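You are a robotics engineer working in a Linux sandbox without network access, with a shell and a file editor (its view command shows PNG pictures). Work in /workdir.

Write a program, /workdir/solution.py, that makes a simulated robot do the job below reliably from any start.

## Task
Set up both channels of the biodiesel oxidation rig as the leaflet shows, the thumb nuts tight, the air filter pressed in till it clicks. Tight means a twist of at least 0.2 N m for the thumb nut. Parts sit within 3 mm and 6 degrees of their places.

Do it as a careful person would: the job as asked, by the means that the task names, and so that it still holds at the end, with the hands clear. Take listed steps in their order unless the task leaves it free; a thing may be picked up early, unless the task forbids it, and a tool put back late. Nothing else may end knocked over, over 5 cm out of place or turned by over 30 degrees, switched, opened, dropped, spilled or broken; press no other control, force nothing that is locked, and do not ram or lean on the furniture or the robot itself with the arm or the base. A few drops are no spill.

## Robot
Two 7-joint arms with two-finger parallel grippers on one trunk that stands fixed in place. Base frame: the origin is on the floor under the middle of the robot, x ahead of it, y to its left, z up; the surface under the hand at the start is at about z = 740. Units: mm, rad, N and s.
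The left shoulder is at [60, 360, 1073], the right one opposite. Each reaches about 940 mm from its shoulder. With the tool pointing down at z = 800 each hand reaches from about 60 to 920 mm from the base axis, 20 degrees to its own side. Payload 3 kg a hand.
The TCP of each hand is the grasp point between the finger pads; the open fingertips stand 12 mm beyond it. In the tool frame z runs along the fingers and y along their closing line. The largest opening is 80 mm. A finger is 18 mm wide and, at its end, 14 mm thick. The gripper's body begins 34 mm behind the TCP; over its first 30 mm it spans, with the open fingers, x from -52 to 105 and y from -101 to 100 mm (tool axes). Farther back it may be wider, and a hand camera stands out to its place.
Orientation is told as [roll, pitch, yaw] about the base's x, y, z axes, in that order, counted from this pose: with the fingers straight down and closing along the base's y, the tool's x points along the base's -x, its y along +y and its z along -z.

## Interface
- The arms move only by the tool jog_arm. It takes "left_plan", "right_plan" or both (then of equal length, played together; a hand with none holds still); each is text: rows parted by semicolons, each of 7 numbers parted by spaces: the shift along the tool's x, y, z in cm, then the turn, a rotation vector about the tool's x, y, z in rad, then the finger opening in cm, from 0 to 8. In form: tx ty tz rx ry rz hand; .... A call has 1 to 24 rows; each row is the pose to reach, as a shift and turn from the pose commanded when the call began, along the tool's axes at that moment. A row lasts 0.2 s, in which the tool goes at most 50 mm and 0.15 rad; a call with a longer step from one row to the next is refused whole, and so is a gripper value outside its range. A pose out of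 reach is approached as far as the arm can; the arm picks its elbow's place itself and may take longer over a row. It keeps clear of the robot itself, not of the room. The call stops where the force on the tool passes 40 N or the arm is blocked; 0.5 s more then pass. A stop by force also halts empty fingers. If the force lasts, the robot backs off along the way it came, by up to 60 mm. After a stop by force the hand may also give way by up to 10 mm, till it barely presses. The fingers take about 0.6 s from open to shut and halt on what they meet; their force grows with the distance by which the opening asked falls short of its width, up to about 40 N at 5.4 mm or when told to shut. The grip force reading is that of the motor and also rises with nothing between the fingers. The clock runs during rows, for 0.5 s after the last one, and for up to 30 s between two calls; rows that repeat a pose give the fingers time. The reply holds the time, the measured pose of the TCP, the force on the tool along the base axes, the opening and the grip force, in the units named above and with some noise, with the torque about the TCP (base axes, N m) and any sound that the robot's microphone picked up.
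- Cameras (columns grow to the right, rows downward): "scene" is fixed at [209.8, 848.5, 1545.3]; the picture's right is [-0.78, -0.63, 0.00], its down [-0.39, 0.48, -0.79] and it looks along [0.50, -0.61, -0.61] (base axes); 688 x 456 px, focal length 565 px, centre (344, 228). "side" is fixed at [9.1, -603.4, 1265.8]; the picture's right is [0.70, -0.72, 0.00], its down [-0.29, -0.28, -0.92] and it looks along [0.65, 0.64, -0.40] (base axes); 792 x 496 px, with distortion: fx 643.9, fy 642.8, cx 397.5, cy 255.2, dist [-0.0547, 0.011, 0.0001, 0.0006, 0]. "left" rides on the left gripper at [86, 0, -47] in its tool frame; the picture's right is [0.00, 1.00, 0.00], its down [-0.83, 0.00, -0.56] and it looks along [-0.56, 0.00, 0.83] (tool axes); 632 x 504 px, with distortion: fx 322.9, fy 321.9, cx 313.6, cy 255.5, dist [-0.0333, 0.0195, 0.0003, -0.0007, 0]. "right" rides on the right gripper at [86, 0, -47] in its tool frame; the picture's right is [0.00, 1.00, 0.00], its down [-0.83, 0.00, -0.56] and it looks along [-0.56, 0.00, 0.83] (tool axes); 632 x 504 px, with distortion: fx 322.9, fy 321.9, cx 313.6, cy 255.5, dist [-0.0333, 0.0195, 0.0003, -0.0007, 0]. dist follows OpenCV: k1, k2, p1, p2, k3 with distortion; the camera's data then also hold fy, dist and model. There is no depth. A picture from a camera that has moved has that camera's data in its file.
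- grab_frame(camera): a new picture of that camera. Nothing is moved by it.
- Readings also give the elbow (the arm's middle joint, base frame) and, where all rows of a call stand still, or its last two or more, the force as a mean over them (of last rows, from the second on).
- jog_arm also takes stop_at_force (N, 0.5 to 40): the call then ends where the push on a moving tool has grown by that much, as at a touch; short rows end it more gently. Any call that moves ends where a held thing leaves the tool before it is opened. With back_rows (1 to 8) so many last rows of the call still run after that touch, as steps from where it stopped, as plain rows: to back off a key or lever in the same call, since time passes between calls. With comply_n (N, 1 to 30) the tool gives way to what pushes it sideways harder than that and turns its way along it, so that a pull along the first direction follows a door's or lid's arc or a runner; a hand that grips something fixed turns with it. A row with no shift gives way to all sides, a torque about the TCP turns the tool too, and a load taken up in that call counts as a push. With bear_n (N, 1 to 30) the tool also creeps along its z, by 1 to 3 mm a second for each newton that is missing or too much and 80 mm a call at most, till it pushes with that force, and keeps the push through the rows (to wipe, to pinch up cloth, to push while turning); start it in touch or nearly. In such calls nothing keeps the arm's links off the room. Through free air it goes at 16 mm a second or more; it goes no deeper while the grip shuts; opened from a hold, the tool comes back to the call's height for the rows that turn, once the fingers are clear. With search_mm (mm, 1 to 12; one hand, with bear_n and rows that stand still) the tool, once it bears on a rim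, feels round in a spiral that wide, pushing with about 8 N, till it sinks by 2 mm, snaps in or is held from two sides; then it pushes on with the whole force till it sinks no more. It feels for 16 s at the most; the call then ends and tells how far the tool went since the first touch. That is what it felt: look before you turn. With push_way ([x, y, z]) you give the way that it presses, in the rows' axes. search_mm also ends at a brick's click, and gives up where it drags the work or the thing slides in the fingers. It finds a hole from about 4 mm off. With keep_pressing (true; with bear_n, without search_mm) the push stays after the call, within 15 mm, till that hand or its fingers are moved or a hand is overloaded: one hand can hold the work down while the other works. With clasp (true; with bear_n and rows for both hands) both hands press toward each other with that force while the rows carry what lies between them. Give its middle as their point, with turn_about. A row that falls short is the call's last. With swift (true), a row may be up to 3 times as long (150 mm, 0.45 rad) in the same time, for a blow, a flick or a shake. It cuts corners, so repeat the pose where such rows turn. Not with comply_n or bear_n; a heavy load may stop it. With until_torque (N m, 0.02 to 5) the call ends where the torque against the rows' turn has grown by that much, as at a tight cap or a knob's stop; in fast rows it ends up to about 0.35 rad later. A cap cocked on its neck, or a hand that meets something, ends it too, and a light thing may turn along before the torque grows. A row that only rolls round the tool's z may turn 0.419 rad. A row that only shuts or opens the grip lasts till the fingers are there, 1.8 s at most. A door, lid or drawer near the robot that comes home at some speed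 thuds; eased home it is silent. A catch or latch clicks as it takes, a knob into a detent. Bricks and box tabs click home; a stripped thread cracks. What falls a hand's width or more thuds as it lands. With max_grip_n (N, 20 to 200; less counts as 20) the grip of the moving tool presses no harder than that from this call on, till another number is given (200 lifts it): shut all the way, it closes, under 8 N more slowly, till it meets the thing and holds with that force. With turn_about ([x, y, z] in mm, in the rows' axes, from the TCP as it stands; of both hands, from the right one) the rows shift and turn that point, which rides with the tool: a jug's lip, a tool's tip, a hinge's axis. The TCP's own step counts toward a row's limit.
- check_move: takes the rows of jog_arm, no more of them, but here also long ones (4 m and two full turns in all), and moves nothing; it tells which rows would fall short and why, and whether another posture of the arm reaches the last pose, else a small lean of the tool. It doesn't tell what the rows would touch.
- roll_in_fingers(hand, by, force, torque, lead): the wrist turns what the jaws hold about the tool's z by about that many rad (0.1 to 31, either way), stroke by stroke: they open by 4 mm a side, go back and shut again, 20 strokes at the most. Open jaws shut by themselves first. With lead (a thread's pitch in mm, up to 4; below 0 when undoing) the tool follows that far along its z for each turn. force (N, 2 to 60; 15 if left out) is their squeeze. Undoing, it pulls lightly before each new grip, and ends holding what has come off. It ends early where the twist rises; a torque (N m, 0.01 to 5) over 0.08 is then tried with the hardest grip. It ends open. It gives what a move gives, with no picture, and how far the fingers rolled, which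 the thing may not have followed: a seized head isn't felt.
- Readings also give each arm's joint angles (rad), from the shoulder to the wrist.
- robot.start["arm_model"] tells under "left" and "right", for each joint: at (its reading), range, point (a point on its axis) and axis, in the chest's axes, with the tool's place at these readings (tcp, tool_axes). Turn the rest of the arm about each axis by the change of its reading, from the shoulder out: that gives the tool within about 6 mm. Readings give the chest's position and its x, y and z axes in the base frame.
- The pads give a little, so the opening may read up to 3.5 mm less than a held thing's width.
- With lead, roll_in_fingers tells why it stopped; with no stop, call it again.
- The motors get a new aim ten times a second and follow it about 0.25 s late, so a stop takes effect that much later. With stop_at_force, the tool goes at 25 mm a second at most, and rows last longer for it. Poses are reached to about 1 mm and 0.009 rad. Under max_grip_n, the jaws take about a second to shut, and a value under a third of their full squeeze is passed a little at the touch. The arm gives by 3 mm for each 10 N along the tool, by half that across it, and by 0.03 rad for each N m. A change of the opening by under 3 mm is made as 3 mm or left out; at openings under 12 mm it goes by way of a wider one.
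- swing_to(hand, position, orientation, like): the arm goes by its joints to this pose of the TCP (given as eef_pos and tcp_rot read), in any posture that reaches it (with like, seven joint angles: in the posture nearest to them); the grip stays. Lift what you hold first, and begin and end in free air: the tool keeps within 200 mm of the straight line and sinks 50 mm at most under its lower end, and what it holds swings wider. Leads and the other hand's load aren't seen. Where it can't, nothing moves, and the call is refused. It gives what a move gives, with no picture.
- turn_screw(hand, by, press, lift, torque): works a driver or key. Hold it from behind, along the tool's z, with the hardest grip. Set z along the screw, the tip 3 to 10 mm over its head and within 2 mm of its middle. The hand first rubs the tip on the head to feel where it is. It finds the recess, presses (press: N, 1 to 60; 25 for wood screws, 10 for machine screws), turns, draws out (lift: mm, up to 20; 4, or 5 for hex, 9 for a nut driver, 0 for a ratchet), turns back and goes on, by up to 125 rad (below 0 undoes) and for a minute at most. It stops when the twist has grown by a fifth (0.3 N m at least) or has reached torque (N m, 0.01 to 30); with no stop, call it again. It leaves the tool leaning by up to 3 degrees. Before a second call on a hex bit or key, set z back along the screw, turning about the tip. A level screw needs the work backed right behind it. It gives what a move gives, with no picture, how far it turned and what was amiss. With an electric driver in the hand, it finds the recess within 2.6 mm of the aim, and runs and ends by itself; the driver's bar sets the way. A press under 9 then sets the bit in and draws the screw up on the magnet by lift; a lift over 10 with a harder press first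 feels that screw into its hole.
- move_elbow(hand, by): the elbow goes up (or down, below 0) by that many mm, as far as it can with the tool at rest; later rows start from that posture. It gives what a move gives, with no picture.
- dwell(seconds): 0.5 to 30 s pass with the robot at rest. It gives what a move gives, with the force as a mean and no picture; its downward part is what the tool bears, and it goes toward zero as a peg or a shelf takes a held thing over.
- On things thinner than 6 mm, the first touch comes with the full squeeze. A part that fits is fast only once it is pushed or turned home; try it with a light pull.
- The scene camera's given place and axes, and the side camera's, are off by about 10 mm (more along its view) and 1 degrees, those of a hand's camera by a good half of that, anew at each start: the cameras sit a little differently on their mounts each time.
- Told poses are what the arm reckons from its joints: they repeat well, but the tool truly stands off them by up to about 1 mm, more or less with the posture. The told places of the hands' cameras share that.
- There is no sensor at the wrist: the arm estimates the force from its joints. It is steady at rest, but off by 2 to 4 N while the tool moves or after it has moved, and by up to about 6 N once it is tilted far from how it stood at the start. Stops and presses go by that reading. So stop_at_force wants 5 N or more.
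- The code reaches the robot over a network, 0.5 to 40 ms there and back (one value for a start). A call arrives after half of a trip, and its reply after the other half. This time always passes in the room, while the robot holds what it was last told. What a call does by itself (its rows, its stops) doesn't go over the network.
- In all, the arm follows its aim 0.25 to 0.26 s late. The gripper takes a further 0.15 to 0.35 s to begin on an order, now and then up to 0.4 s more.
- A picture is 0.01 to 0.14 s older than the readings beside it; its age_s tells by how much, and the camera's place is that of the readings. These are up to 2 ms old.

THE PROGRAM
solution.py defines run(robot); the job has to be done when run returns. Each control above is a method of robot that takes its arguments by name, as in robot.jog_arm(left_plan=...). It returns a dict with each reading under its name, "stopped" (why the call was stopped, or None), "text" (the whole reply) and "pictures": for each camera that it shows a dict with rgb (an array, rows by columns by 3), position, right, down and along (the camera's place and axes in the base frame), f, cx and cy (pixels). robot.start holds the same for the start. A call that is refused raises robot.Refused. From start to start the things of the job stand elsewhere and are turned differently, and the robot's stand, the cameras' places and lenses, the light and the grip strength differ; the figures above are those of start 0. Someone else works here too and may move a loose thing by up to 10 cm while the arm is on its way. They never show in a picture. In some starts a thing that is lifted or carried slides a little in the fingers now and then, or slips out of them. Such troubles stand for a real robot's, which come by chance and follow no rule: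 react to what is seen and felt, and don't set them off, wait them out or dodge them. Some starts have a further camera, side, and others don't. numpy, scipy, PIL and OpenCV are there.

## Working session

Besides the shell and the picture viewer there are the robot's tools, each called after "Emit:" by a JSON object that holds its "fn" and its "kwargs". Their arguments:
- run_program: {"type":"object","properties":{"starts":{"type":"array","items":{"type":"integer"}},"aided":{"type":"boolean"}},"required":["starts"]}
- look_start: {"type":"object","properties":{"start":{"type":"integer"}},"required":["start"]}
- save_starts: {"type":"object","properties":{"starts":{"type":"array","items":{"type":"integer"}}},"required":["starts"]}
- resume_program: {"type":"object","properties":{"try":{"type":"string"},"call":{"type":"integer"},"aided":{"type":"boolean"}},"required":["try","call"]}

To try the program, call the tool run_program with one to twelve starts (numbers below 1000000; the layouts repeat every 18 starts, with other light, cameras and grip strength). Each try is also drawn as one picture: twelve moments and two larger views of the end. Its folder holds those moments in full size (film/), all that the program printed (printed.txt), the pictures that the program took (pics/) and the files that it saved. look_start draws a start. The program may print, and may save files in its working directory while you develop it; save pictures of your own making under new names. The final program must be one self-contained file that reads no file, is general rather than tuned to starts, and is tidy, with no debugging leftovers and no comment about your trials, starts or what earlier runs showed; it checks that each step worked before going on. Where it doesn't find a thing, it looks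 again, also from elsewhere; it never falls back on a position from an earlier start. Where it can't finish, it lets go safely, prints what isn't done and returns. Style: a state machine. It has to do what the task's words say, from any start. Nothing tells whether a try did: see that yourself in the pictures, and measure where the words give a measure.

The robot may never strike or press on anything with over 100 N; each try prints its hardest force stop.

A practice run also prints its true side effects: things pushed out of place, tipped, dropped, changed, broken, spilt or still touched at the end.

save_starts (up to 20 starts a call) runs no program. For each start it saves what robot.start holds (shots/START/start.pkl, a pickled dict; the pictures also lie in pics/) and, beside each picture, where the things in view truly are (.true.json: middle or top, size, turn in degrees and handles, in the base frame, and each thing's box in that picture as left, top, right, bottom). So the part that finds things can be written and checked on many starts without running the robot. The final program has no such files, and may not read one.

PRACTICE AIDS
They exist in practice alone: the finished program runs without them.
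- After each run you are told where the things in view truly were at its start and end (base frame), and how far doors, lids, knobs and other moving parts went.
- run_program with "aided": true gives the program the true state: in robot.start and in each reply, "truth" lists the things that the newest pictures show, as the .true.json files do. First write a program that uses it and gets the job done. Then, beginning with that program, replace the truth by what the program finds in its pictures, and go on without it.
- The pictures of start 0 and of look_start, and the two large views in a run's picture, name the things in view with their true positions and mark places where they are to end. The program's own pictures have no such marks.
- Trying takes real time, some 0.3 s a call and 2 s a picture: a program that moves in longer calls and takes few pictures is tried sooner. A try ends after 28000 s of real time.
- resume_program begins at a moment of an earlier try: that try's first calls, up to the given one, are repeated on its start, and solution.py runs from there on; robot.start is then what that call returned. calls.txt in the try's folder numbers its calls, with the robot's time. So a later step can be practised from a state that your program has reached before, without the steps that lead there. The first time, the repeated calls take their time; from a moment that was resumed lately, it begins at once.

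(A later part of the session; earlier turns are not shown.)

```bash
cd /workdir && sed -n 450,870p src/f_job.py
```

```text
            return hold or plan_rescue(arms, part, crowd) or plan_aside(arms, part, rig, 0, crowd, points)
        if hold or name not in LOOSE:
            return hold
        able = [arm for arm in self.arms.values() if plan_hold(arm, part.kind, seat, seat, points, points)]

        def is_handy(spot):
            return any(arm.reaches(spot[:3, 3]) and plan_hold(arm, part.kind, spot, seat, points, points)
                       for arm in able)

        hold = plan_aside(arms, part, rig, yaw_of(seat), crowd, points, is_handy)
        return plan_aside(arms, part, rig, yaw_of(seat), crowd, points) if hands and not hold else hold

    def options(self, wanted):
        """The wanted parts, then the loose ones that may be in their way; each with the patches to keep free."""
        yield from ((part, []) for part in wanted)
        centres = [wanted[0].middle]
        if not self.arms[1].reaches(wanted[0].middle):
            centres.insert(0, apply(self.bench.rig.T, BETWEEN_HANDS))
        for centre in centres:
            distances = {part: np.linalg.norm(part.middle - centre)
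                         for part in self.bench.free(*LOOSE) if part not in wanted}
            for part in sorted(distances, key=distances.get):
                if distances[part] < NEAR:
                    yield part, [no_go(centre)]

    def choose(self):
        """Pick the part and the hold for the next step; if it is hemmed in, a neighbour to move aside."""
        if not self.todo:
            return self.finish
        name, side = self.todo[0]
        wanted = sorted(self.bench.free(name), key=lambda part: -side * part.T[1, 3])
        if not wanted:
            return self.retry(self.search)
        if self.bench.is_jammed(wanted[0]):
            return self.finish
        for self.part, patches in self.options(wanted):
            near = side if side and not patches else 1 if self.part.T[1, 3] > 0 else -1
            self.hold = self.plan([self.arms[near], self.arms[-near]], patches=patches)
            if self.hold:
                h = self.hold  # dev
                note("plan", self.part.name, h.arm.name, h.aim, h.merit, h.take[:3, 3], heading(h.take), h.put[:3, 3], heading(h.put), np.pi - lean_of(h.put))
                self.use(self.hold.arm)
                return self.approach
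        self.part = wanted[0]
        return self.miss

    def way_out(self):
        """The direction from which the hand comes to the part, and in which it draws it out."""
        return self.part.T[:3, 2] if self.part.askew and self.hold.aim == "seat" else UP

    def approach(self):
        """Go over the part and make sure that it and its neighbours are where they were."""
        arm, part, hold, bench = self.arm, self.part, self.hold, self.bench
        over = pose(*50 * self.way_out()) @ hold.take
        over[2, 3] = max(over[2, 3], BENCH + TALLEST_LOOSE + 20)
        self.travel(arm, over, min(hold.width + 16, WIDE_OPEN))
        view = self.look(arm)
        before, known = part.T, list(bench.parts)
        if not bench.locate(part, view):
            return self.miss
        bench.review(view, part.T[:3, 3])
        if bench.parts != known:
            self.spot = part.middle
            return self.retry(self.search)
        take = part.T @ inv(before) @ hold.take
        if np.linalg.norm((take - hold.take)[:3, 3]) > 3:
            return self.retry(self.choose)
        hold.take = take
        return self.grasp

    def close_on(self, arm, hold, scene, spread):
        """Go the last bit to the hold and shut the fingers. Returns the part's pose in the tool's frame, or None."""
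        part, near, opening = self.part, arm.goal, arm.opening
        there = not arm.move(hold.take, step=6, stop_at_force=8) or np.linalg.norm((arm.tool - hold.take)[:3, 3]) < 2.5
        note("down", there, untwist(inv(hold.take) @ arm.tool))
        if there:
            arm.grip(0)
            note("gap", arm.gap, arm.force)
        if not there or not (-10 if hold.aim == "aside" else -4) < arm.gap - hold.width < 2:
            arm.grip(opening)
            arm.move(near)
            return None
        view = self.look(arm)
        pushed = Unknown([part], spread, room_axes(part, arm.tool[:3, 3]))
        shares, seen = \
        fit([view], [part], [pushed], scene + [part], (8, 5, 3, 2, 1.5))
        note("gripped", shares, seen, pushed.value * [1, 1, 1, 1e3, 1e3, 1e3], apply(inv(view.T @ inv(arm.mount)) @ part.T, part.kind.grip))
        arm.load = arm.gap
        return inv(view.T @ inv(arm.mount)) @ part.T

    def grasp(self):
        """Come down on the part and take it, if the fingers stop at its width."""
        arm, part, hold = self.arm, self.part, self.hold
        arm.opening = min(hold.width + hold.room, WIDE_OPEN)
        way = self.way_out()
        arm.move(pose(*way * (((apply(part.T, part.shape.skin) - hold.take[:3, 3]) @ way).max() + 18)) @ hold.take)
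        lean = 0.02 * (part.name not in LOOSE or lean_of(part.T) > 0.01)
        self.held = self.close_on(arm, hold, self.bench.scene(part), (1, 1, 0.1 + 0.4 * part.askew, lean, lean, 0.05))
        if self.held is None:
            return self.retry(self.approach)
        self.origin = part.T
        if part.askew:
            return self.draw_out
        if hold.aim == "aside":
            return self.move_aside
        entered = np.linalg.norm(self.off_seat()[:2]) < 2.5 and self.off_seat()[2] < part.kind.entries[0]
        return self.insert if entered else self.carry

    def draw_out(self):
        """Pull a fallen or leaning part out slowly, as it may be caught."""
        arm, part = self.arm, self.part
        if self.hold.aim == "seat":
            self.origin = self.bench.berth(part, arm)
        if arm.move(pose(*40 * (UP if part.kind.flat else self.way_out())) @ arm.goal, step=5, stop_at_force=30):
            note("stuck", arm.force)
            self.let_go(TAKE)
            return self.miss
        return {"seat": self.carry, "aside": self.move_aside, "over": self.present}[self.hold.aim]

    def present(self):
        """Hold a fallen part out to the other hand, its top first."""
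        meeting = apply(self.bench.rig.T, (-150, 0, 245)) * (1, 0, 1)
        tilt = min(np.pi - lean_of(self.held), np.pi / 2)
        self.travel(self.arm, tool_pose(meeting, -self.arm.side * np.pi / 2, -tilt))
        self.see_held()
        return self.take_over

    def take_over(self):
        """The other hand takes the part by its usual grip."""
        giver, taker, part = self.arm, self.arms[-self.arm.side], self.part
        scene = self.bench.scene(part) + [hand_body(giver)]
        hold = self.plan([taker], scene[-1:])
        if hold is None:
            return self.retry(self.put_back)
        note("taker", hold.aim, hold.merit, untwist(inv(giver.tool) @ hold.take), heading(hold.take), heading(hold.put), np.pi - lean_of(hold.put))
        grip, held = inv(part.T) @ hold.take, None
        taker.local, taker.opening = taker.frame, min(hold.width + TAKE, WIDE_OPEN)
        taker.move(part.T @ pose(z=110) @ grip, part.T @ pose(z=35) @ grip)
        view, shifts = self.look(taker), grid(4, 1.3, np.linspace(-4, 4, 7))
        share = refit(view, part, scene + [part], shifts, (1.5, 1.5, 1.5, 0.02, 0.02, 0.02), hold.take[:3, 3])
        if share > part.least_share - 0.1:
            note("offered", untwist(inv(hold.take) @ part.T @ grip) * [1, 1, 1, 1e3, 1e3, 1e3])
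            hold.take = part.T @ grip
            taker.move(part.T @ pose(z=28) @ grip)
            held = self.close_on(taker, hold, scene, (0.7, 0.7, 0.7, 0.02, 0.02, 0.02))
        if held is None:
            taker.move(part.T @ pose(z=110) @ grip)
            self.rest(taker)
            return self.retry(self.put_back if self.setbacks % 2 else self.present)
        giver.load = None
        giver.grip(self.hold.width + 14)
        self.arm, self.hold, self.held = taker, hold, held
        self.origin = self.bench.berth(part, taker)
        giver.move(giver.goal @ pose(z=-90), step=20)
        self.rest(giver)
        return self.move_aside if hold.aim == "aside" else self.carry

    def move_aside(self):
        """Put the held part on the free spot that was planned for it."""
        self.set_down(self.hold.put)
        if not self.part.askew:
            self.part.T = pose(*self.part.T[:2, 3], BENCH, yaw_of(self.part.T))
        return self.retry(self.choose)

    def put_back(self):
        """Put the held part down, to take it anew. One that has swung comes level on the bench."""
        tool = self.origin @ inv(self.held)
        self.set_down(tool_pose(tool[:3, 3], heading(tool)) if self.has_swung() else tool)
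        self.part.T = self.origin
        return self.choose

    def set_down(self, tool):
        self.travel(self.arm, raised(tool, 15 if self.part.name in LOOSE else 50))
        self.arm.move(raised(tool, -2), step=2, stop_at_force=8)
        self.let_go(TAKE)

    def let_go(self, room):
        arm = self.arm
        self.part.T, self.hold.put = arm.tool @ self.held, arm.tool
        self.held = arm.load = None
        arm.grip(self.hold.width + room)
        arm.move(raised(arm.goal, 45), step=15)

    # ---- states: bringing it home

    def home(self):
        """The tool's pose that brings the held part to its seat."""
        seat = self.bench.seat(*self.todo[0])
        if self.part.kind.facings:
            seats = [seat, seat @ pose(yaw=np.pi)] if self.part.name == "bridge" else [seat]
            tools = [T @ inv(self.held) for T in seats]
            return min(tools, key=lambda T: abs(wrap(heading(T) - heading(self.hold.put))))
        return seat @ pose(yaw=heading(self.hold.put) - heading(seat @ inv(self.held))) @ inv(self.held)

    def off_seat(self):
        return (self.arm.tool @ self.held - self.home() @ self.held)[:3, 3]

    def has_swung(self):
        """Whether a flat part has swung in the fingers by more than the hand may lean to make up for it."""
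        return self.part.kind.flat and self.hold.aim == "seat" and lean_of(DOWN @ self.held) > 0.15

    def see_held(self, hosts=()):
        """Find in a new picture how the part sits in the fingers; it may have slid there."""
        part, others = self.part, self.bench.scene(self.part)
        view = self.look(self.arm, hosts)
        tool = view.T @ inv(self.arm.mount)
        part.T = tool @ self.held
        shifts = np.array([x * tool[:3, 0] - z * UP for x in np.arange(-3, 3.1, 0.75) for z in np.arange(-3, 15, 0.75)])
        swings = np.arange(-0.6, 0.61, 0.025)
        swung = [Body(part.shape, tool @ turn(y=a) @ self.held) for a in swings]
        scores = np.array([edge_match([view], body, others, shifts, 1) for body in swung])
        scores -= 0.05 * np.abs(shifts @ tool[:3, 0]) + np.minimum(0.8 * np.abs(swings), 0.12)[:, None]
        k, n = np.unravel_index(scores.argmax(), scores.shape)
        slid = Body(part.shape, pose(*shifts[n]) @ swung[k].T)
        shares, turns = [], (0.005, 0.04, 0.03) if part.kind.flat else (0.005, 0.015, 0.01)
        for body, spread in ((part, (0.4, 0.3, 0.4, 0.005, 0.01, 0.01)), (slid, (0.3, 0.3, 1, *turns))):
            unknown = Unknown([body], spread, inv(body.T) @ tool)
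            shares += list(fit([view], [body], [unknown], others + [body], (4, 2.5, 2, 1.5))[0])
        note("in hand", *shares, *[untwist(inv(tool) @ b.T @ inv(self.held)) * [1, 1, 1, 1e3, 1e3, 1e3] for b in (part, slid)], "SLID" * int(shares[1] > shares[0] + 0.1))
        if shares[1] > shares[0] + 0.1:
            part.T = slid.T
        self.held = inv(tool) @ part.T

    def carry(self):
        """Bring the part over its seat."""
        self.travel(self.arm, raised(self.home(), self.part.kind.entries[0] + 12))
        return self.align

    def align(self):
        """Line the part up with its seat, by a picture of both."""
        self.see_held(self.bench.hosts(*self.todo[0]))
        if self.has_swung():
            return self.retry(self.put_back)
        self.arm.move(raised(self.home(), self.part.kind.entries[0] + 4))
        note("hover", self.off_seat())
        if self.off_seat()[2] > self.part.kind.entries[0] + 10:
            return self.retry(self.put_back)
        return self.thread if self.part.name in EARED else self.insert

    def thread(self):
        """Circle down onto the stud, so that the ear finds it before the plate can swing in the fingers."""
        top, home = self.part.kind.entries[0] + 0.5, self.home()
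        angles = np.arange(24) * np.pi / 3
        self.arm.play([pose(0.8 * np.cos(a), 0.8 * np.sin(a), top - a / (2 * np.pi)) @ home for a in angles])
        return self.insert

    def lower(self, home):
        """Go down the seat's axis till something is felt, slowly wherever the part enters something."""
        kind = self.part.kind
        height, bottom, poses = self.arm.goal[2, 3] - home[2, 3], kind.short or -5, []
        while height > bottom:
            ahead = [height - mark - 2.5 for mark in kind.entries + (0,) if height > mark - 2.5]
            height = max(height - np.clip(min(ahead, default=0), 1.5, 25), bottom)
            poses.append(raised(home, height))
        stopped = \
        self.arm.play(poses, stop_at_force=8)
        note("lowered", bool(stopped), self.off_seat(), self.arm.force)

    def insert(self):
        """Lower the part into its seat, and feel for the way wherever it catches."""
        arm, part, kind, aside = self.arm, self.part, self.part.kind, np.zeros(2)
        enough = kind.entries[0] + 1 if part.name == "nut" else kind.short + SEATED
        for nudge in (2, -2, 4, -4, 0):
            self.lower(pose(*aside) @ self.home())
            if not -3 < self.off_seat()[2] < enough:
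                self.see_held()
            left, held = self.off_seat()[2], self.held
            if left < enough or self.has_swung():
                break
            if left > 100:    # a leg that long would swing in the fingers if it were dragged
                aside = apply(pose(yaw=heading(arm.tool) + 0.8 * self.setbacks), (nudge, 0, 0))[:2]
                arm.move(raised(arm.goal, 4), raised(pose(*aside) @ self.home(), kind.entries[0] + 4))
                continue
            arm.play([arm.goal] * 2, bear_n=10, search_mm=min(4 + self.setbacks, 7), push_way=list(-arm.tool[2, :3]))
            note("searched", self.off_seat(), arm.force, arm.reply["stopped"])
            if self.off_seat()[2] > max(enough, 5) or kind.flat:
                self.see_held()
            if self.off_seat()[2] > max(left - 1.5, enough) or lean_of(inv(held) @ self.held) > 0.05:
                break
            aside = self.off_seat()[:2]
        if -3 < self.off_seat()[2] < max(enough, 5) and not (kind.flat and lean_of(arm.tool @ self.held) > 0.08):
            return self.engage if part.name == "nut" else self.release
        arm.move(raised(arm.goal, kind.entries[0] + 12 - self.off_seat()[2]), step=10)
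        return self.retry(self.put_back if self.has_swung() or self.setbacks % 4 == 3 else self.carry)

    def engage(self):
        """Start the nut's thread without letting go, and try it with a light pull."""
        arm = self.arm
        for end in (2.3, -2.3):
            angle, nut = arm.easy_heading(arm.goal) + end - arm.winding(arm.goal), arm.goal @ self.held
            angles = np.linspace(0, angle, int(abs(angle) / 0.13) + 2)
            arm.play([nut @ pose(yaw=a) @ inv(self.held) for a in angles], bear_n=5)
        rest = arm.tool
        arm.play([raised(rest, height) for height in (1.5, 3, 4.5, 6, 6)], stop_at_force=10)
        note("pulled", (arm.tool - rest)[:3, 3], arm.force, self.off_seat(), arm.reply["stopped"])
        if arm.tool[2, 3] > rest[2, 3] + 3.5:
            return self.retry(self.carry)
        arm.play([rest] * 2)
        arm.load = None
        arm.grip(self.hold.width + TAKE)
        return self.tighten

    def tighten(self):
        """Run the nut down its stud till the twist is reached."""
        arm, tight, height = self.arm, False, self.off_seat()[2]
        self.held = inv(tool_pose(self.part.kind.grip))
        while not tight and height > -9:
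            self.hold.put = arm.tool
            arm.move(raised(self.home(), max(height, 0)))
            arm.read(self.robot.roll_in_fingers(hand=arm.name, by=16, force=15, torque=NUT_TORQUE, lead=THREAD_PITCH))
            arm.resync()
            if arm.gap < self.hold.width / 2:
                raise Slipped
            tight = "rose to the torque" in arm.reply["text"]
            height -= max(arm.reply["fingers rolled"], 4) * THREAD_PITCH / (2 * np.pi)
            note("rolled", arm.reply["fingers rolled"], tight, height, self.off_seat(), arm.heard[-20:])
        self.let_go(TAKE)
        return self.check if tight else self.miss

    def release(self):
        """Leave the part in its seat."""
        self.let_go(LET_GO)
        return self.press if self.part.name == "filter" else self.check

    def press(self):
        """Push the filter in with the shut fingertips till it clicks."""
        part, points = self.part, obstacles(self.bench.scene(self.part))
        part.T = self.bench.seat(*self.todo[0])
        top = apply(part.T, (0, 0, part.shape.hi[2] + 12))
        options = [(arm, tool_pose(top, yaw)) for arm in self.arms.values() for yaw in np.arange(-3.1, 3.1, 0.05)]
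        arm, tool = max(options, key=lambda option: rate(*option, 60, hand_boxes(0), points))
        self.use(arm)
        self.travel(arm, raised(tool, 40), 0.0)
        height = self.height_in_seat()
        if height is None or height > 9:
            return self.miss
        arm.heard = ""
        arm.move(raised(tool, 14))
        arm.move(raised(tool, -3), step=1.5, stop_at_force=6)
        note("touched", (arm.tool - tool)[:3, 3], arm.force, arm.heard)
        arm.play([arm.goal] * 10, bear_n=28)
        note("pressed", (arm.tool - tool)[:3, 3], arm.force, arm.heard)
        if not clicked(arm.heard):
            arm.play([raised(tool, -depth) for depth in range(1, 17)])
            note("pressed harder", (arm.tool - tool)[:3, 3], arm.force, arm.heard)
        arm.move(raised(tool, 40))
        return self.check if clicked(arm.heard) else self.retry(self.press)

    def height_in_seat(self):
        """How high a new picture shows the part standing in its seat; None if it isn't there."""
        part, seat, view = self.part, self.bench.seat(*self.todo[0]), self.look(self.arm)
        if part.name == "bridge" and abs(wrap(yaw_of(part.T) - yaw_of(seat))) > np.pi / 2:
            seat = seat @ pose(yaw=np.pi)
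        shifts = np.outer(np.arange(-1.5, 15, 0.75), UP)
        scores = edge_match([view], Body(part.shape, seat), self.bench.scene(part), shifts, 1)
        part.T = pose(*shifts[(scores - 0.01 * np.abs(shifts[:, 2])).argmax()]) @ seat
        spread = 1.5, 1.5, 1.5, 0.02, 0.02, 0.05 * bool(part.kind.facings)
        (share,), _ = fit([view], [part], [Unknown([part], spread)], self.bench.scene())
        off = untwist(inv(seat) @ part.T)
        note("check", share, _[0], off * [1, 1, 1, 1e3, 1e3, 1e3])
        there = share > part.least_share and np.linalg.norm(off[:2]) < 3 and np.linalg.norm(off[3:]) < 0.09
        return off[2] if there else None

    def check(self):
        """Tick the step off only if a new picture shows the part at home."""
        part, left = self.part, self.part.T
        height = self.height_in_seat()
        if height is None:
            return self.miss
        if height > (1.2 if part.name == "nut" else SEATED):
            self.hold.take = pose(*(part.T - left)[:3, 3]) @ self.hold.put
            return self.retry(self.press if part.name == "filter" else self.reseat)
        part.T = pose(*part.T[:2, 3], self.bench.seat(*self.todo[0])[2, 3], yaw_of(part.T))
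        part.step, self.setbacks = self.todo.pop(0), 0
        return self.choose

    def reseat(self):
        """Take hold again of a part that stands high in its seat."""
        self.arm.move(raised(self.hold.take, 28))
        self.held = self.close_on(self.arm, self.hold, self.bench.scene(self.part), (1, 1, 0.5, 0.02, 0.02, 0.03))
        return self.miss if self.held is None else self.insert

    # ---- states: after a mishap, and at the end

    def recover(self):
        """The part has slipped out of the fingers."""
        self.part.T, self.held = self.arm.tool @ self.held, None
        for arm in self.arms.values():
            arm.load = None
        return self.miss

    def back_off(self):
        """The arm has met something."""
        self.arm.play([raised(self.arm.goal, height) for height in (10, 25, 45)])
        if self.held is not None:
            again = {"seat": self.carry, "aside": self.move_aside, "over": self.put_back}[self.hold.aim]
            return self.put_back if self.setbacks % 3 == 0 else again
        if self.spot is None:
            return self.find_rig
        return self.search if self.todo else self.finish

    def finish(self):
        """Put back what is held, and take the hands away."""
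        if self.held is not None and self.arm.gap > 5:
            self.put_back()
        self.held = self.arm.load = None
        if self.bench:
            self.rest(self.arm)
        return None


def clicked(sounds):
    return "snap" in sounds or "click" in sounds
```

```bash
cd /workdir && cat src/c_finding.py src/d_arm.py
```

```text
# ---------------------------------------------------------------- searching pictures for a shape

def grid(half, step, heights=(0.0,)):
    line = np.arange(-np.ceil(half / step), np.ceil(half / step) + 1) * step
    return np.stack(np.meshgrid(line, line, heights), -1).reshape(-1, 3)


def shifted_pixels(view, points, shifts):
    """Where the points show for each of the small shifts."""
    pixels = view.project(points)
    slopes = np.stack([view.project(points + d) - view.project(points - d) for d in 5 * np.eye(3)]) / 10
    return (pixels.ravel() + shifts @ slopes.reshape(3, -1)).reshape(len(shifts), -1, 2)


def colour_match(views, body, scene, shifts=np.zeros((1, 3))):
    """For each shift of the body, the share of its spots that have its colour."""
    if body.shape.colour is None:
        return np.ones(len(shifts))
    total, count = np.zeros(len(shifts)), 0
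    for view in views:
        towards = unit(apply(inv(body.T), view.eye) * (1, 1, 0))
        spots = apply(body.T, body.shape.spots + body.shape.depth * towards)
        spots = spots[view.sees(spots, [b for b in scene if b is not body], through_glass=body.shape.colour != "glass")]
        if len(spots):
            total += view.sample(shifted_pixels(view, spots, shifts), view.mask(body.shape.colour)).sum(1)
            count += len(spots)
    return total / max(count, 1)


def edge_match(views, body, scene, shifts, step):
    """For each shift of the body, how well its edges lie along the pictures' edges."""
    total, count = np.zeros(len(shifts)), 0
    for view in views:
        _, points, _, normals = view.edges_of(body, scene)
        if len(points) < 10:
            continue
        some = np.linspace(0, len(points) - 1, min(len(points), 90)).astype(int)
        points, (nx, ny) = apply(body.T, points[some]), normals[some].T
        scale = 0.5 * step * view.f[0] / np.linalg.norm(points.mean(0) - view.eye)
        field = view.field(float(np.clip(2 ** np.round(np.log2(scale)), 1, 4)))
        found = view.sample(shifted_pixels(view, points, shifts), field)
        total += found.reshape(len(shifts), -1) @ np.c_[nx * nx - ny * ny, 2 * nx * ny].ravel()
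        count += len(points)
    return total / max(count, 50)


def has_colour(views, shape, place, turns, shifts):
    """Whether the shape's colour shows anywhere round this place."""
    if shape.colour is None:
        return True
    middles = np.unique([apply(T, shape.spots.mean(0)).round() for T in turns[::7]], axis=0)
    spots = (place + middles[:, None] + shifts).reshape(-1, 3)
    for view in views:
        pixels = view.project(spots)
        pixels = pixels[view.inside(pixels)]
        if len(pixels) and view.sample(pixels, view.mask(shape.colour)).sum() > 1.5:
            return True
    return False


def guesses(views, shape, scene, places, turns, shifts, step):
    """The two best shifts of each turn at each place, as (score, pose), the best first."""
    found = []
    for place in places:
        for T in turns if has_colour(views, shape, place, turns, shifts) else ():
            body = Body(shape, pose(*place) @ T)
            colour = colour_match(views, body, scene, shifts)
            some = shifts[colour > 0.3]
            if len(some):
                score = edge_match(views, body, scene, some, step) * np.minimum(0.4 + colour[colour > 0.3], 1)
                for _ in range(2):
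                    best = some[score.argmax()]
                    found.append((score.max(), pose(*best) @ body.T))
                    score[np.linalg.norm(some - best, axis=1) < 20] = 0
    return sorted(found, key=lambda guess: -guess[0])


def is_among(T, poses, by_turn):
    return any(np.linalg.norm((T - other)[:3, 3]) < 8 and np.linalg.norm((T - other)[:3, :3]) < by_turn
               for other in poses)


def seek(views, shape, scene, places, turns, half, step, spread, count=1, heights=(0.0,), allowed=None):
    """Up to count bodies of this shape, each within half of one of the places, with their fits' shares."""
    tried, found = [], []
    for score, T in guesses(views, shape, scene, places, turns, grid(half, step, heights), step):
        if len(tried) >= 2 * count + 1 or score < 0.08:
            break
        body = Body(shape, T)
        if is_among(T, tried, 0.6) or (allowed and not allowed(body)):
            continue
        tried.append(T)
        (share,), (seen,) = fit(views, [body], [Unknown([body], spread)], scene, (2 * step, 1.5 * step, 3, 2, 1.5))
        if seen > 25 and colour_match(views, body, scene)[0] > 0.3:
            found.append((share, body))
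    best = []
    for share, body in sorted(found, key=lambda pair: -pair[0]):
        if all(np.linalg.norm((body.T - other.T)[:2, 3]) > 24 for _, other in best):
            best.append((share, body))
    return best[:count]


def refit(view, body, scene, shifts, spread, pivot):
    """Move a body that is nearly in its place onto the picture's edges. Returns the share that meets them."""
    shift = shifts[edge_match([view], body, scene, shifts, 1.5).argmax()]
    frame = room_axes(body, pivot)
    body.T = pose(*shift) @ body.T
    (share,), (seen,) = fit([view], [body], [Unknown([body], spread, frame)], scene, (3, 2.5, 2, 2, 1.5))
    note("refit", share, seen, shift)
    return share if seen > 25 else 0.0


def resting_turns(shape, up):
    """Poses on a level at height 0, all round the vertical, in which this direction of the shape points up."""
    R = np.eye(4)
    R[:3, :3] = Rotation.align_vectors([UP], [unit(np.array(up, float))])[0].as_matrix()
    R = R @ pose(*-(shape.spots.mean(0) if shape.colour else shape.middle))
    reach = np.linalg.norm(apply(R, shape.skin)[:, :2], axis=1).max()
    yaws = np.linspace(0, 2 * np.pi, int(np.clip(0.8 * reach, 24, 60)), endpoint=False)
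    return [pose(z=-apply(R, shape.skin)[:, 2].min(), yaw=yaw) @ R for yaw in yaws]


def room_axes(body, point):
    """The room's axes at this point, in the body's frame."""
    return inv(body.T) @ pose(*point)


def colour_patches(views, colour, scene, spot):
    """The middles of the patches of space round the spot that show this colour, though no known part is there."""
    points = spot + grid(140, 4, np.arange(-90, 90, 4))
    masks = [view.mask(colour) for view in views]
    for (view, mask), body in product(zip(views, masks), scene[1:]):
        for pixel in view.project(apply(body.T, body.shape.skin)) if body.shape.colour == colour else ():
            radius = 4 * view.f[0] / np.linalg.norm(body.middle - view.eye)
            cv2.circle(mask, tuple(int(v) for v in pixel), int(radius) + 1, np.nan, -1)
    shown = np.array([view.sample(view.project(points), mask) for view, mask in zip(views, masks)])
    some = (shown > 0.5).sum(0) > 1
    points, shown = points[some], shown[:, some]
    seen = np.array([view.sees(points, scene) for view in views])
    points = points[(seen * ((shown > 0.5) - 2.0 * (shown < 0.5))).sum(0) > 1]
    while len(points) > 3:
        crowding = cKDTree(points).query_ball_point(points, 12, return_length=True)
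        near = np.linalg.norm(points - points[crowding.argmax()], axis=1) < 35
        yield points[near].mean(0)
        points = points[~near]


def seek_fallen(views, shape, scene, places, ups, allowed, perched=False):
    """Bodies of this shape that have one of these directions up, with their fits' shares.

    They rest on the level of one of the places or, if perched, have the middle of their colour near it.
    """
    def is_fair(body):
        return allowed(body) and sum(len(view.edges_of(body, scene)[0]) for view in views) > 160

    step, guessed = 5 if shape.radius > 25 else 3, []
    for up in ups:
        turns, shifts = resting_turns(shape, up), grid(28, 4)
        if perched:
            turns = [pose(z=-apply(T, shape.spots.mean(0))[2]) @ T for T in turns]
            shifts = step * grid(2.5, 0.85, np.arange(-3, 3.1, 0.75))
        guessed += guesses(views, shape, scene, places, turns, shifts, step)
    tried, found = [], []
    for _, T in sorted(guessed, key=lambda guess: -guess[0])[:1500]:
        body = Body(shape, T)
        if len(tried) >= 50 or is_among(T, tried, 0.3) or not is_fair(body):
            continue
        tried.append(T)
        free = Unknown([body], (4, 4, 4 if perched else 1.5, 0.06, 0.06, 0.15), room_axes(body, body.middle))
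        (share,), _ = fit(views, [body], [free], scene, (1.8 * step, 1.4 * step, step, 3, 2, 1.5))
        if colour_match(views, body, scene)[0] > 0.3 and is_fair(body):
            found.append((share, body))
    return found


def evidence(views, body, scene):
    """How strongly the views speak for a body: the more of it they show, the more its fit counts."""
    (share,), (seen,) = fit(views, [body], [], scene, (1.5,))
    return (share - 0.2) * np.sqrt(seen) * min(0.4 + colour_match(views, body, scene)[0], 1)


# ---------------------------------------------------------------- the arms

DOWN = np.diag([-1.0, 1.0, -1.0, 1.0])
MOUNT = pose(85.8, 0, -47.4) @ turn(y=-0.59733) @ turn(z=np.pi / 2)
WIDE_OPEN = 80.0
ARM_LENGTH = 719.0
WRIST_TURN = 2.78    # to either side; further than that the elbow has to swing out
ARM_PLAY = (0.5, 0.5, 0.5, 0.0015, 0.0015, 0.0015)
BENCH = 740.0


def tool_pose(position, yaw=0.0, pitch=0.0):
    return pose(*position, yaw) @ turn(y=pitch) @ DOWN


def heading(tool):
    """The tool's turn about the vertical, once its tilt is taken out."""
    return float(np.arctan2(-tool[0, 1] - tool[1, 0], tool[1, 1] - tool[0, 0]))


def wrist_of(tool):
    return tool[:3, 3] - 207 * tool[:3, 2]


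def raised(T, by):
    return pose(z=by) @ T


def facing(spot, distance, yaw, pitch=0.0):
    """The tool's pose in which its camera looks at the spot from that distance."""
    camera = tool_pose((0, 0, 0), yaw, pitch) @ MOUNT
    return tool_pose(spot - camera[:3, 3] - distance * camera[:3, 2], yaw, pitch)


def camera_pose(picture):
    T = np.eye(4)
    T[:3, :3] = Rotation.from_matrix(np.array([picture[k] for k in ("right", "down", "along")], float).T).as_matrix()
    T[:3, 3] = picture["position"]
    return T


class Slipped(Exception):
    """What the fingers held has left them."""


class Blocked(Exception):
    """A move through free air has met something."""


class Arm:
    """One arm with its camera.

    The robot's own poses are called told. All others are in the room's frame, which the
    pictures define: frame takes told poses there, and local does so near the newest picture.
    """

    def __init__(self, robot, name):
        start = robot.start
        self.robot, self.name = robot, name
        self.side = 1 if name == "left" else -1
        self.shoulder = np.add(start["arm_model"][name]["point"][0], start["chest position"])
        self.mount, self.frame, self.local = MOUNT.copy(), np.eye(4), np.eye(4)
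        self.offsets, self.covariance = np.zeros(6), np.diag([1.5, 1.5, 0.3, 0.7, 0.7, 0.7]) ** 2
        self.opening = WIDE_OPEN
        self.load = None    # the width of what the fingers should hold
        self.heard = ""
        self.read(start)
        self.reconcile(start["pictures"][name])
        self.aim, self.doubt = self.tool_of(start["pictures"][name]), 0.1

    def read(self, reply):
        self.reply = reply
        self.told = pose(*reply[self.name + "_eef_pos"])
        self.told[:3, :3] = Rotation.from_euler("xyz", reply[self.name + "_tcp_rot"]).as_matrix() @ DOWN[:3, :3]
        self.gap = reply[self.name + "_finger_gap"]
        self.force = np.array(reply[self.name + "_force"])  # dev
        self.heard += str(reply.get("heard", ""))

    @property
    def tool(self):
        return self.local @ self.told

    @property
    def goal(self):
        return self.local @ self.aim

    def reconcile(self, picture):
        """Learn how the tool's told place is off the one that follows from the camera's.

        One part of that offset is fixed in the base's frame, the other one turns with the tool.
        """
        tool = camera_pose(picture) @ inv(MOUNT)
        J = np.c_[np.eye(3), tool[:3, :3]]
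        gain = self.covariance @ J.T @ inv(J @ self.covariance @ J.T + 0.15 ** 2 * np.eye(3))
        self.offsets += gain @ np.clip(self.reply[self.name + "_eef_pos"] - tool[:3, 3] - J @ self.offsets, -4, 4)
        self.covariance -= gain @ J @ self.covariance

    def tool_of(self, picture):
        """The tool's told pose when this picture was taken."""
        return pose(*self.offsets[:3]) @ camera_pose(picture) @ inv(MOUNT) @ pose(*self.offsets[3:])

    def view_of(self, picture):
        return View(picture, self.frame @ self.tool_of(picture) @ self.mount,
                    Body(finger_shape(self.gap), inv(self.mount)))

    def look(self):
        picture = self.robot.grab_frame(camera=self.name)["pictures"][self.name]
        self.reconcile(picture)
        self.told = self.tool_of(picture)
        return self.view_of(picture)

    def trust(self, view):
        """Steer by the place that a fit has given to this view."""
        self.local = view.T @ inv(self.tool_of(view.picture) @ self.mount)

    def azimuth(self, point):
        return float(np.arctan2(point[1] - self.shoulder[1], point[0] - self.shoulder[0]))

    def easy_heading(self, tool):
        """The heading that puts the wrist in the middle of its turn, for this place and tilt."""
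        azimuth = self.azimuth(wrist_of(tool))
        sideways = tool[:2, 2] @ (np.sin(azimuth), -np.cos(azimuth))
        return azimuth - 0.765 * self.side + 1.15 * sideways ** 3

    def winding(self, tool):
        """The tool's heading, counted on the wrist's own turn."""
        middle = self.easy_heading(tool)
        return middle + wrap(heading(tool) - middle)

    def spare_reach(self, tool, most_turn=WRIST_TURN):
        """How many mm the arm has to spare at this pose; below 0 it falls short."""
        if abs(self.winding(tool) - self.easy_heading(tool)) > most_turn:
            return -100.0
        to_wrist = wrist_of(tool) - self.shoulder
        along = to_wrist @ tool[:3, 2]
        return ARM_LENGTH - np.hypot(np.sqrt(to_wrist @ to_wrist - along ** 2) - 88, along)

    def reaches(self, point):
        return self.spare_reach(tool_pose(point, self.azimuth(point))) > 10

    def way(self, A, B, step=45.0):
        """Poses from A to B, which turn the way round that the wrist can go."""
        yaws = self.winding(A), self.winding(B)
        a, b = (np.r_[untwist(T @ DOWN @ pose(yaw=-yaw)), yaw] for T, yaw in zip((A, B), yaws))
        n = int(np.ceil(max(np.linalg.norm((b - a)[:3]) / step, np.linalg.norm((b - a)[3:]) / 0.135, 1)))
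        return [twist(v[:6]) @ pose(yaw=v[6]) @ DOWN for v in np.linspace(a, b, n + 1)[1:]]

    def play(self, poses, **options):
        """Run through the poses. Returns why the robot stopped short, or None."""
        rows = [inv(self.local) @ T for T in poses]
        while rows:
            steps = [untwist(inv(self.aim) @ T) for T in rows[:24]]
            count = next((k for k, s in enumerate(steps) if k and np.linalg.norm(s[3:]) > 2.9), len(steps))
            plan = "; ".join(" ".join("%.5f" % v for v in (*s[:3] / 10, *s[3:], self.opening / 10))
                             for s in steps[:count])
            self.read(self.robot.jog_arm(**{self.name + "_plan": plan}, **options))
            self.aim, rows, stopped = rows[count - 1], rows[count:], self.reply["stopped"]
            if stopped or "bear_n" in options:
                self.resync()
            if self.load is not None and self.gap < max(self.load - 8, self.load / 2):
                raise Slipped
            if stopped:
                return stopped
        return None

    def resync(self):
        """After a call that chose its own end, the commanded pose is about the measured one."""
        self.aim, self.doubt = self.told.copy(), 1.0

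    def settle(self):
        """At rest in free air the measured pose tells what is commanded."""
        error = untwist(inv(self.aim) @ self.told)
        surprising = np.linalg.norm(error[:3]) > 2.5 or np.linalg.norm(error[3:]) > 0.02
        gain = 1.0 if surprising else self.doubt / (self.doubt + 0.3)
        self.aim = self.aim @ twist(gain * error)
        self.doubt = 1.0 if surprising else (1 - gain) * self.doubt + 0.02

    def move(self, *targets, step=45.0, **options):
        """Go through free air to each target in turn."""
        poses = [self.goal]
        for target in targets:
            poses += self.way(poses[-1], target, step) + [target]
        stopped = self.play(poses[1:], **options)
        if not stopped:
            self.settle()
        elif not options:
            raise Blocked
        return stopped

    def grip(self, opening):
        self.opening = float(np.clip(opening, 0, WIDE_OPEN))
        self.play([self.goal] * 3)

    def raise_elbow(self):
        if self.reply[self.name + "_elbow"][2] < self.shoulder[2] + 280:
            self.read(self.robot.move_elbow(hand=self.name, by=300))
            self.resync()

    def calibrate(self, sightings):
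        """Find the camera's true mount from views, each with the rig as that view alone places it.

        Returns the rig's told pose.
        """
        views = [view for view, _ in sightings]
        tools = [self.tool_of(view.picture) for view in views]

        def misfit(v):
            rig, mount = pose(*v[6:]), MOUNT @ twist(v[:6])
            errors = [untwist(inv(tool @ mount @ inv(view.T) @ seen.T) @ rig) / ([1] * 3 + [0.004] * 3)
                      for tool, (view, seen) in zip(tools, sightings)]
            return np.r_[np.ravel(errors), v[:3] / 10, v[3:6] / 0.01, v[8] - BENCH]

        first = sightings[0][1].T
        v = least_squares(misfit, np.r_[np.zeros(6), first[:3, 3], yaw_of(first)], loss="soft_l1", x_scale="jac").x
        self.mount, rig = MOUNT @ twist(v[:6]), Body(SHAPES["rig"], pose(*v[6:]))
        for view, tool in zip(views, tools):
            view.T, view.hand.T = tool @ self.mount, inv(self.mount)
        mount = Unknown(views, [5] * 3 + [0.01] * 3)
        unknowns = [mount, Unknown([rig], (3, 3, 0.7, 0, 0, 0.02))] + [Unknown([view], ARM_PLAY) for view in views]
        fit(views, [rig], unknowns, [rig], (4, 2.5, 2, 1.5))
        self.mount = self.mount @ twist(mount.value)
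        return rig.T
```

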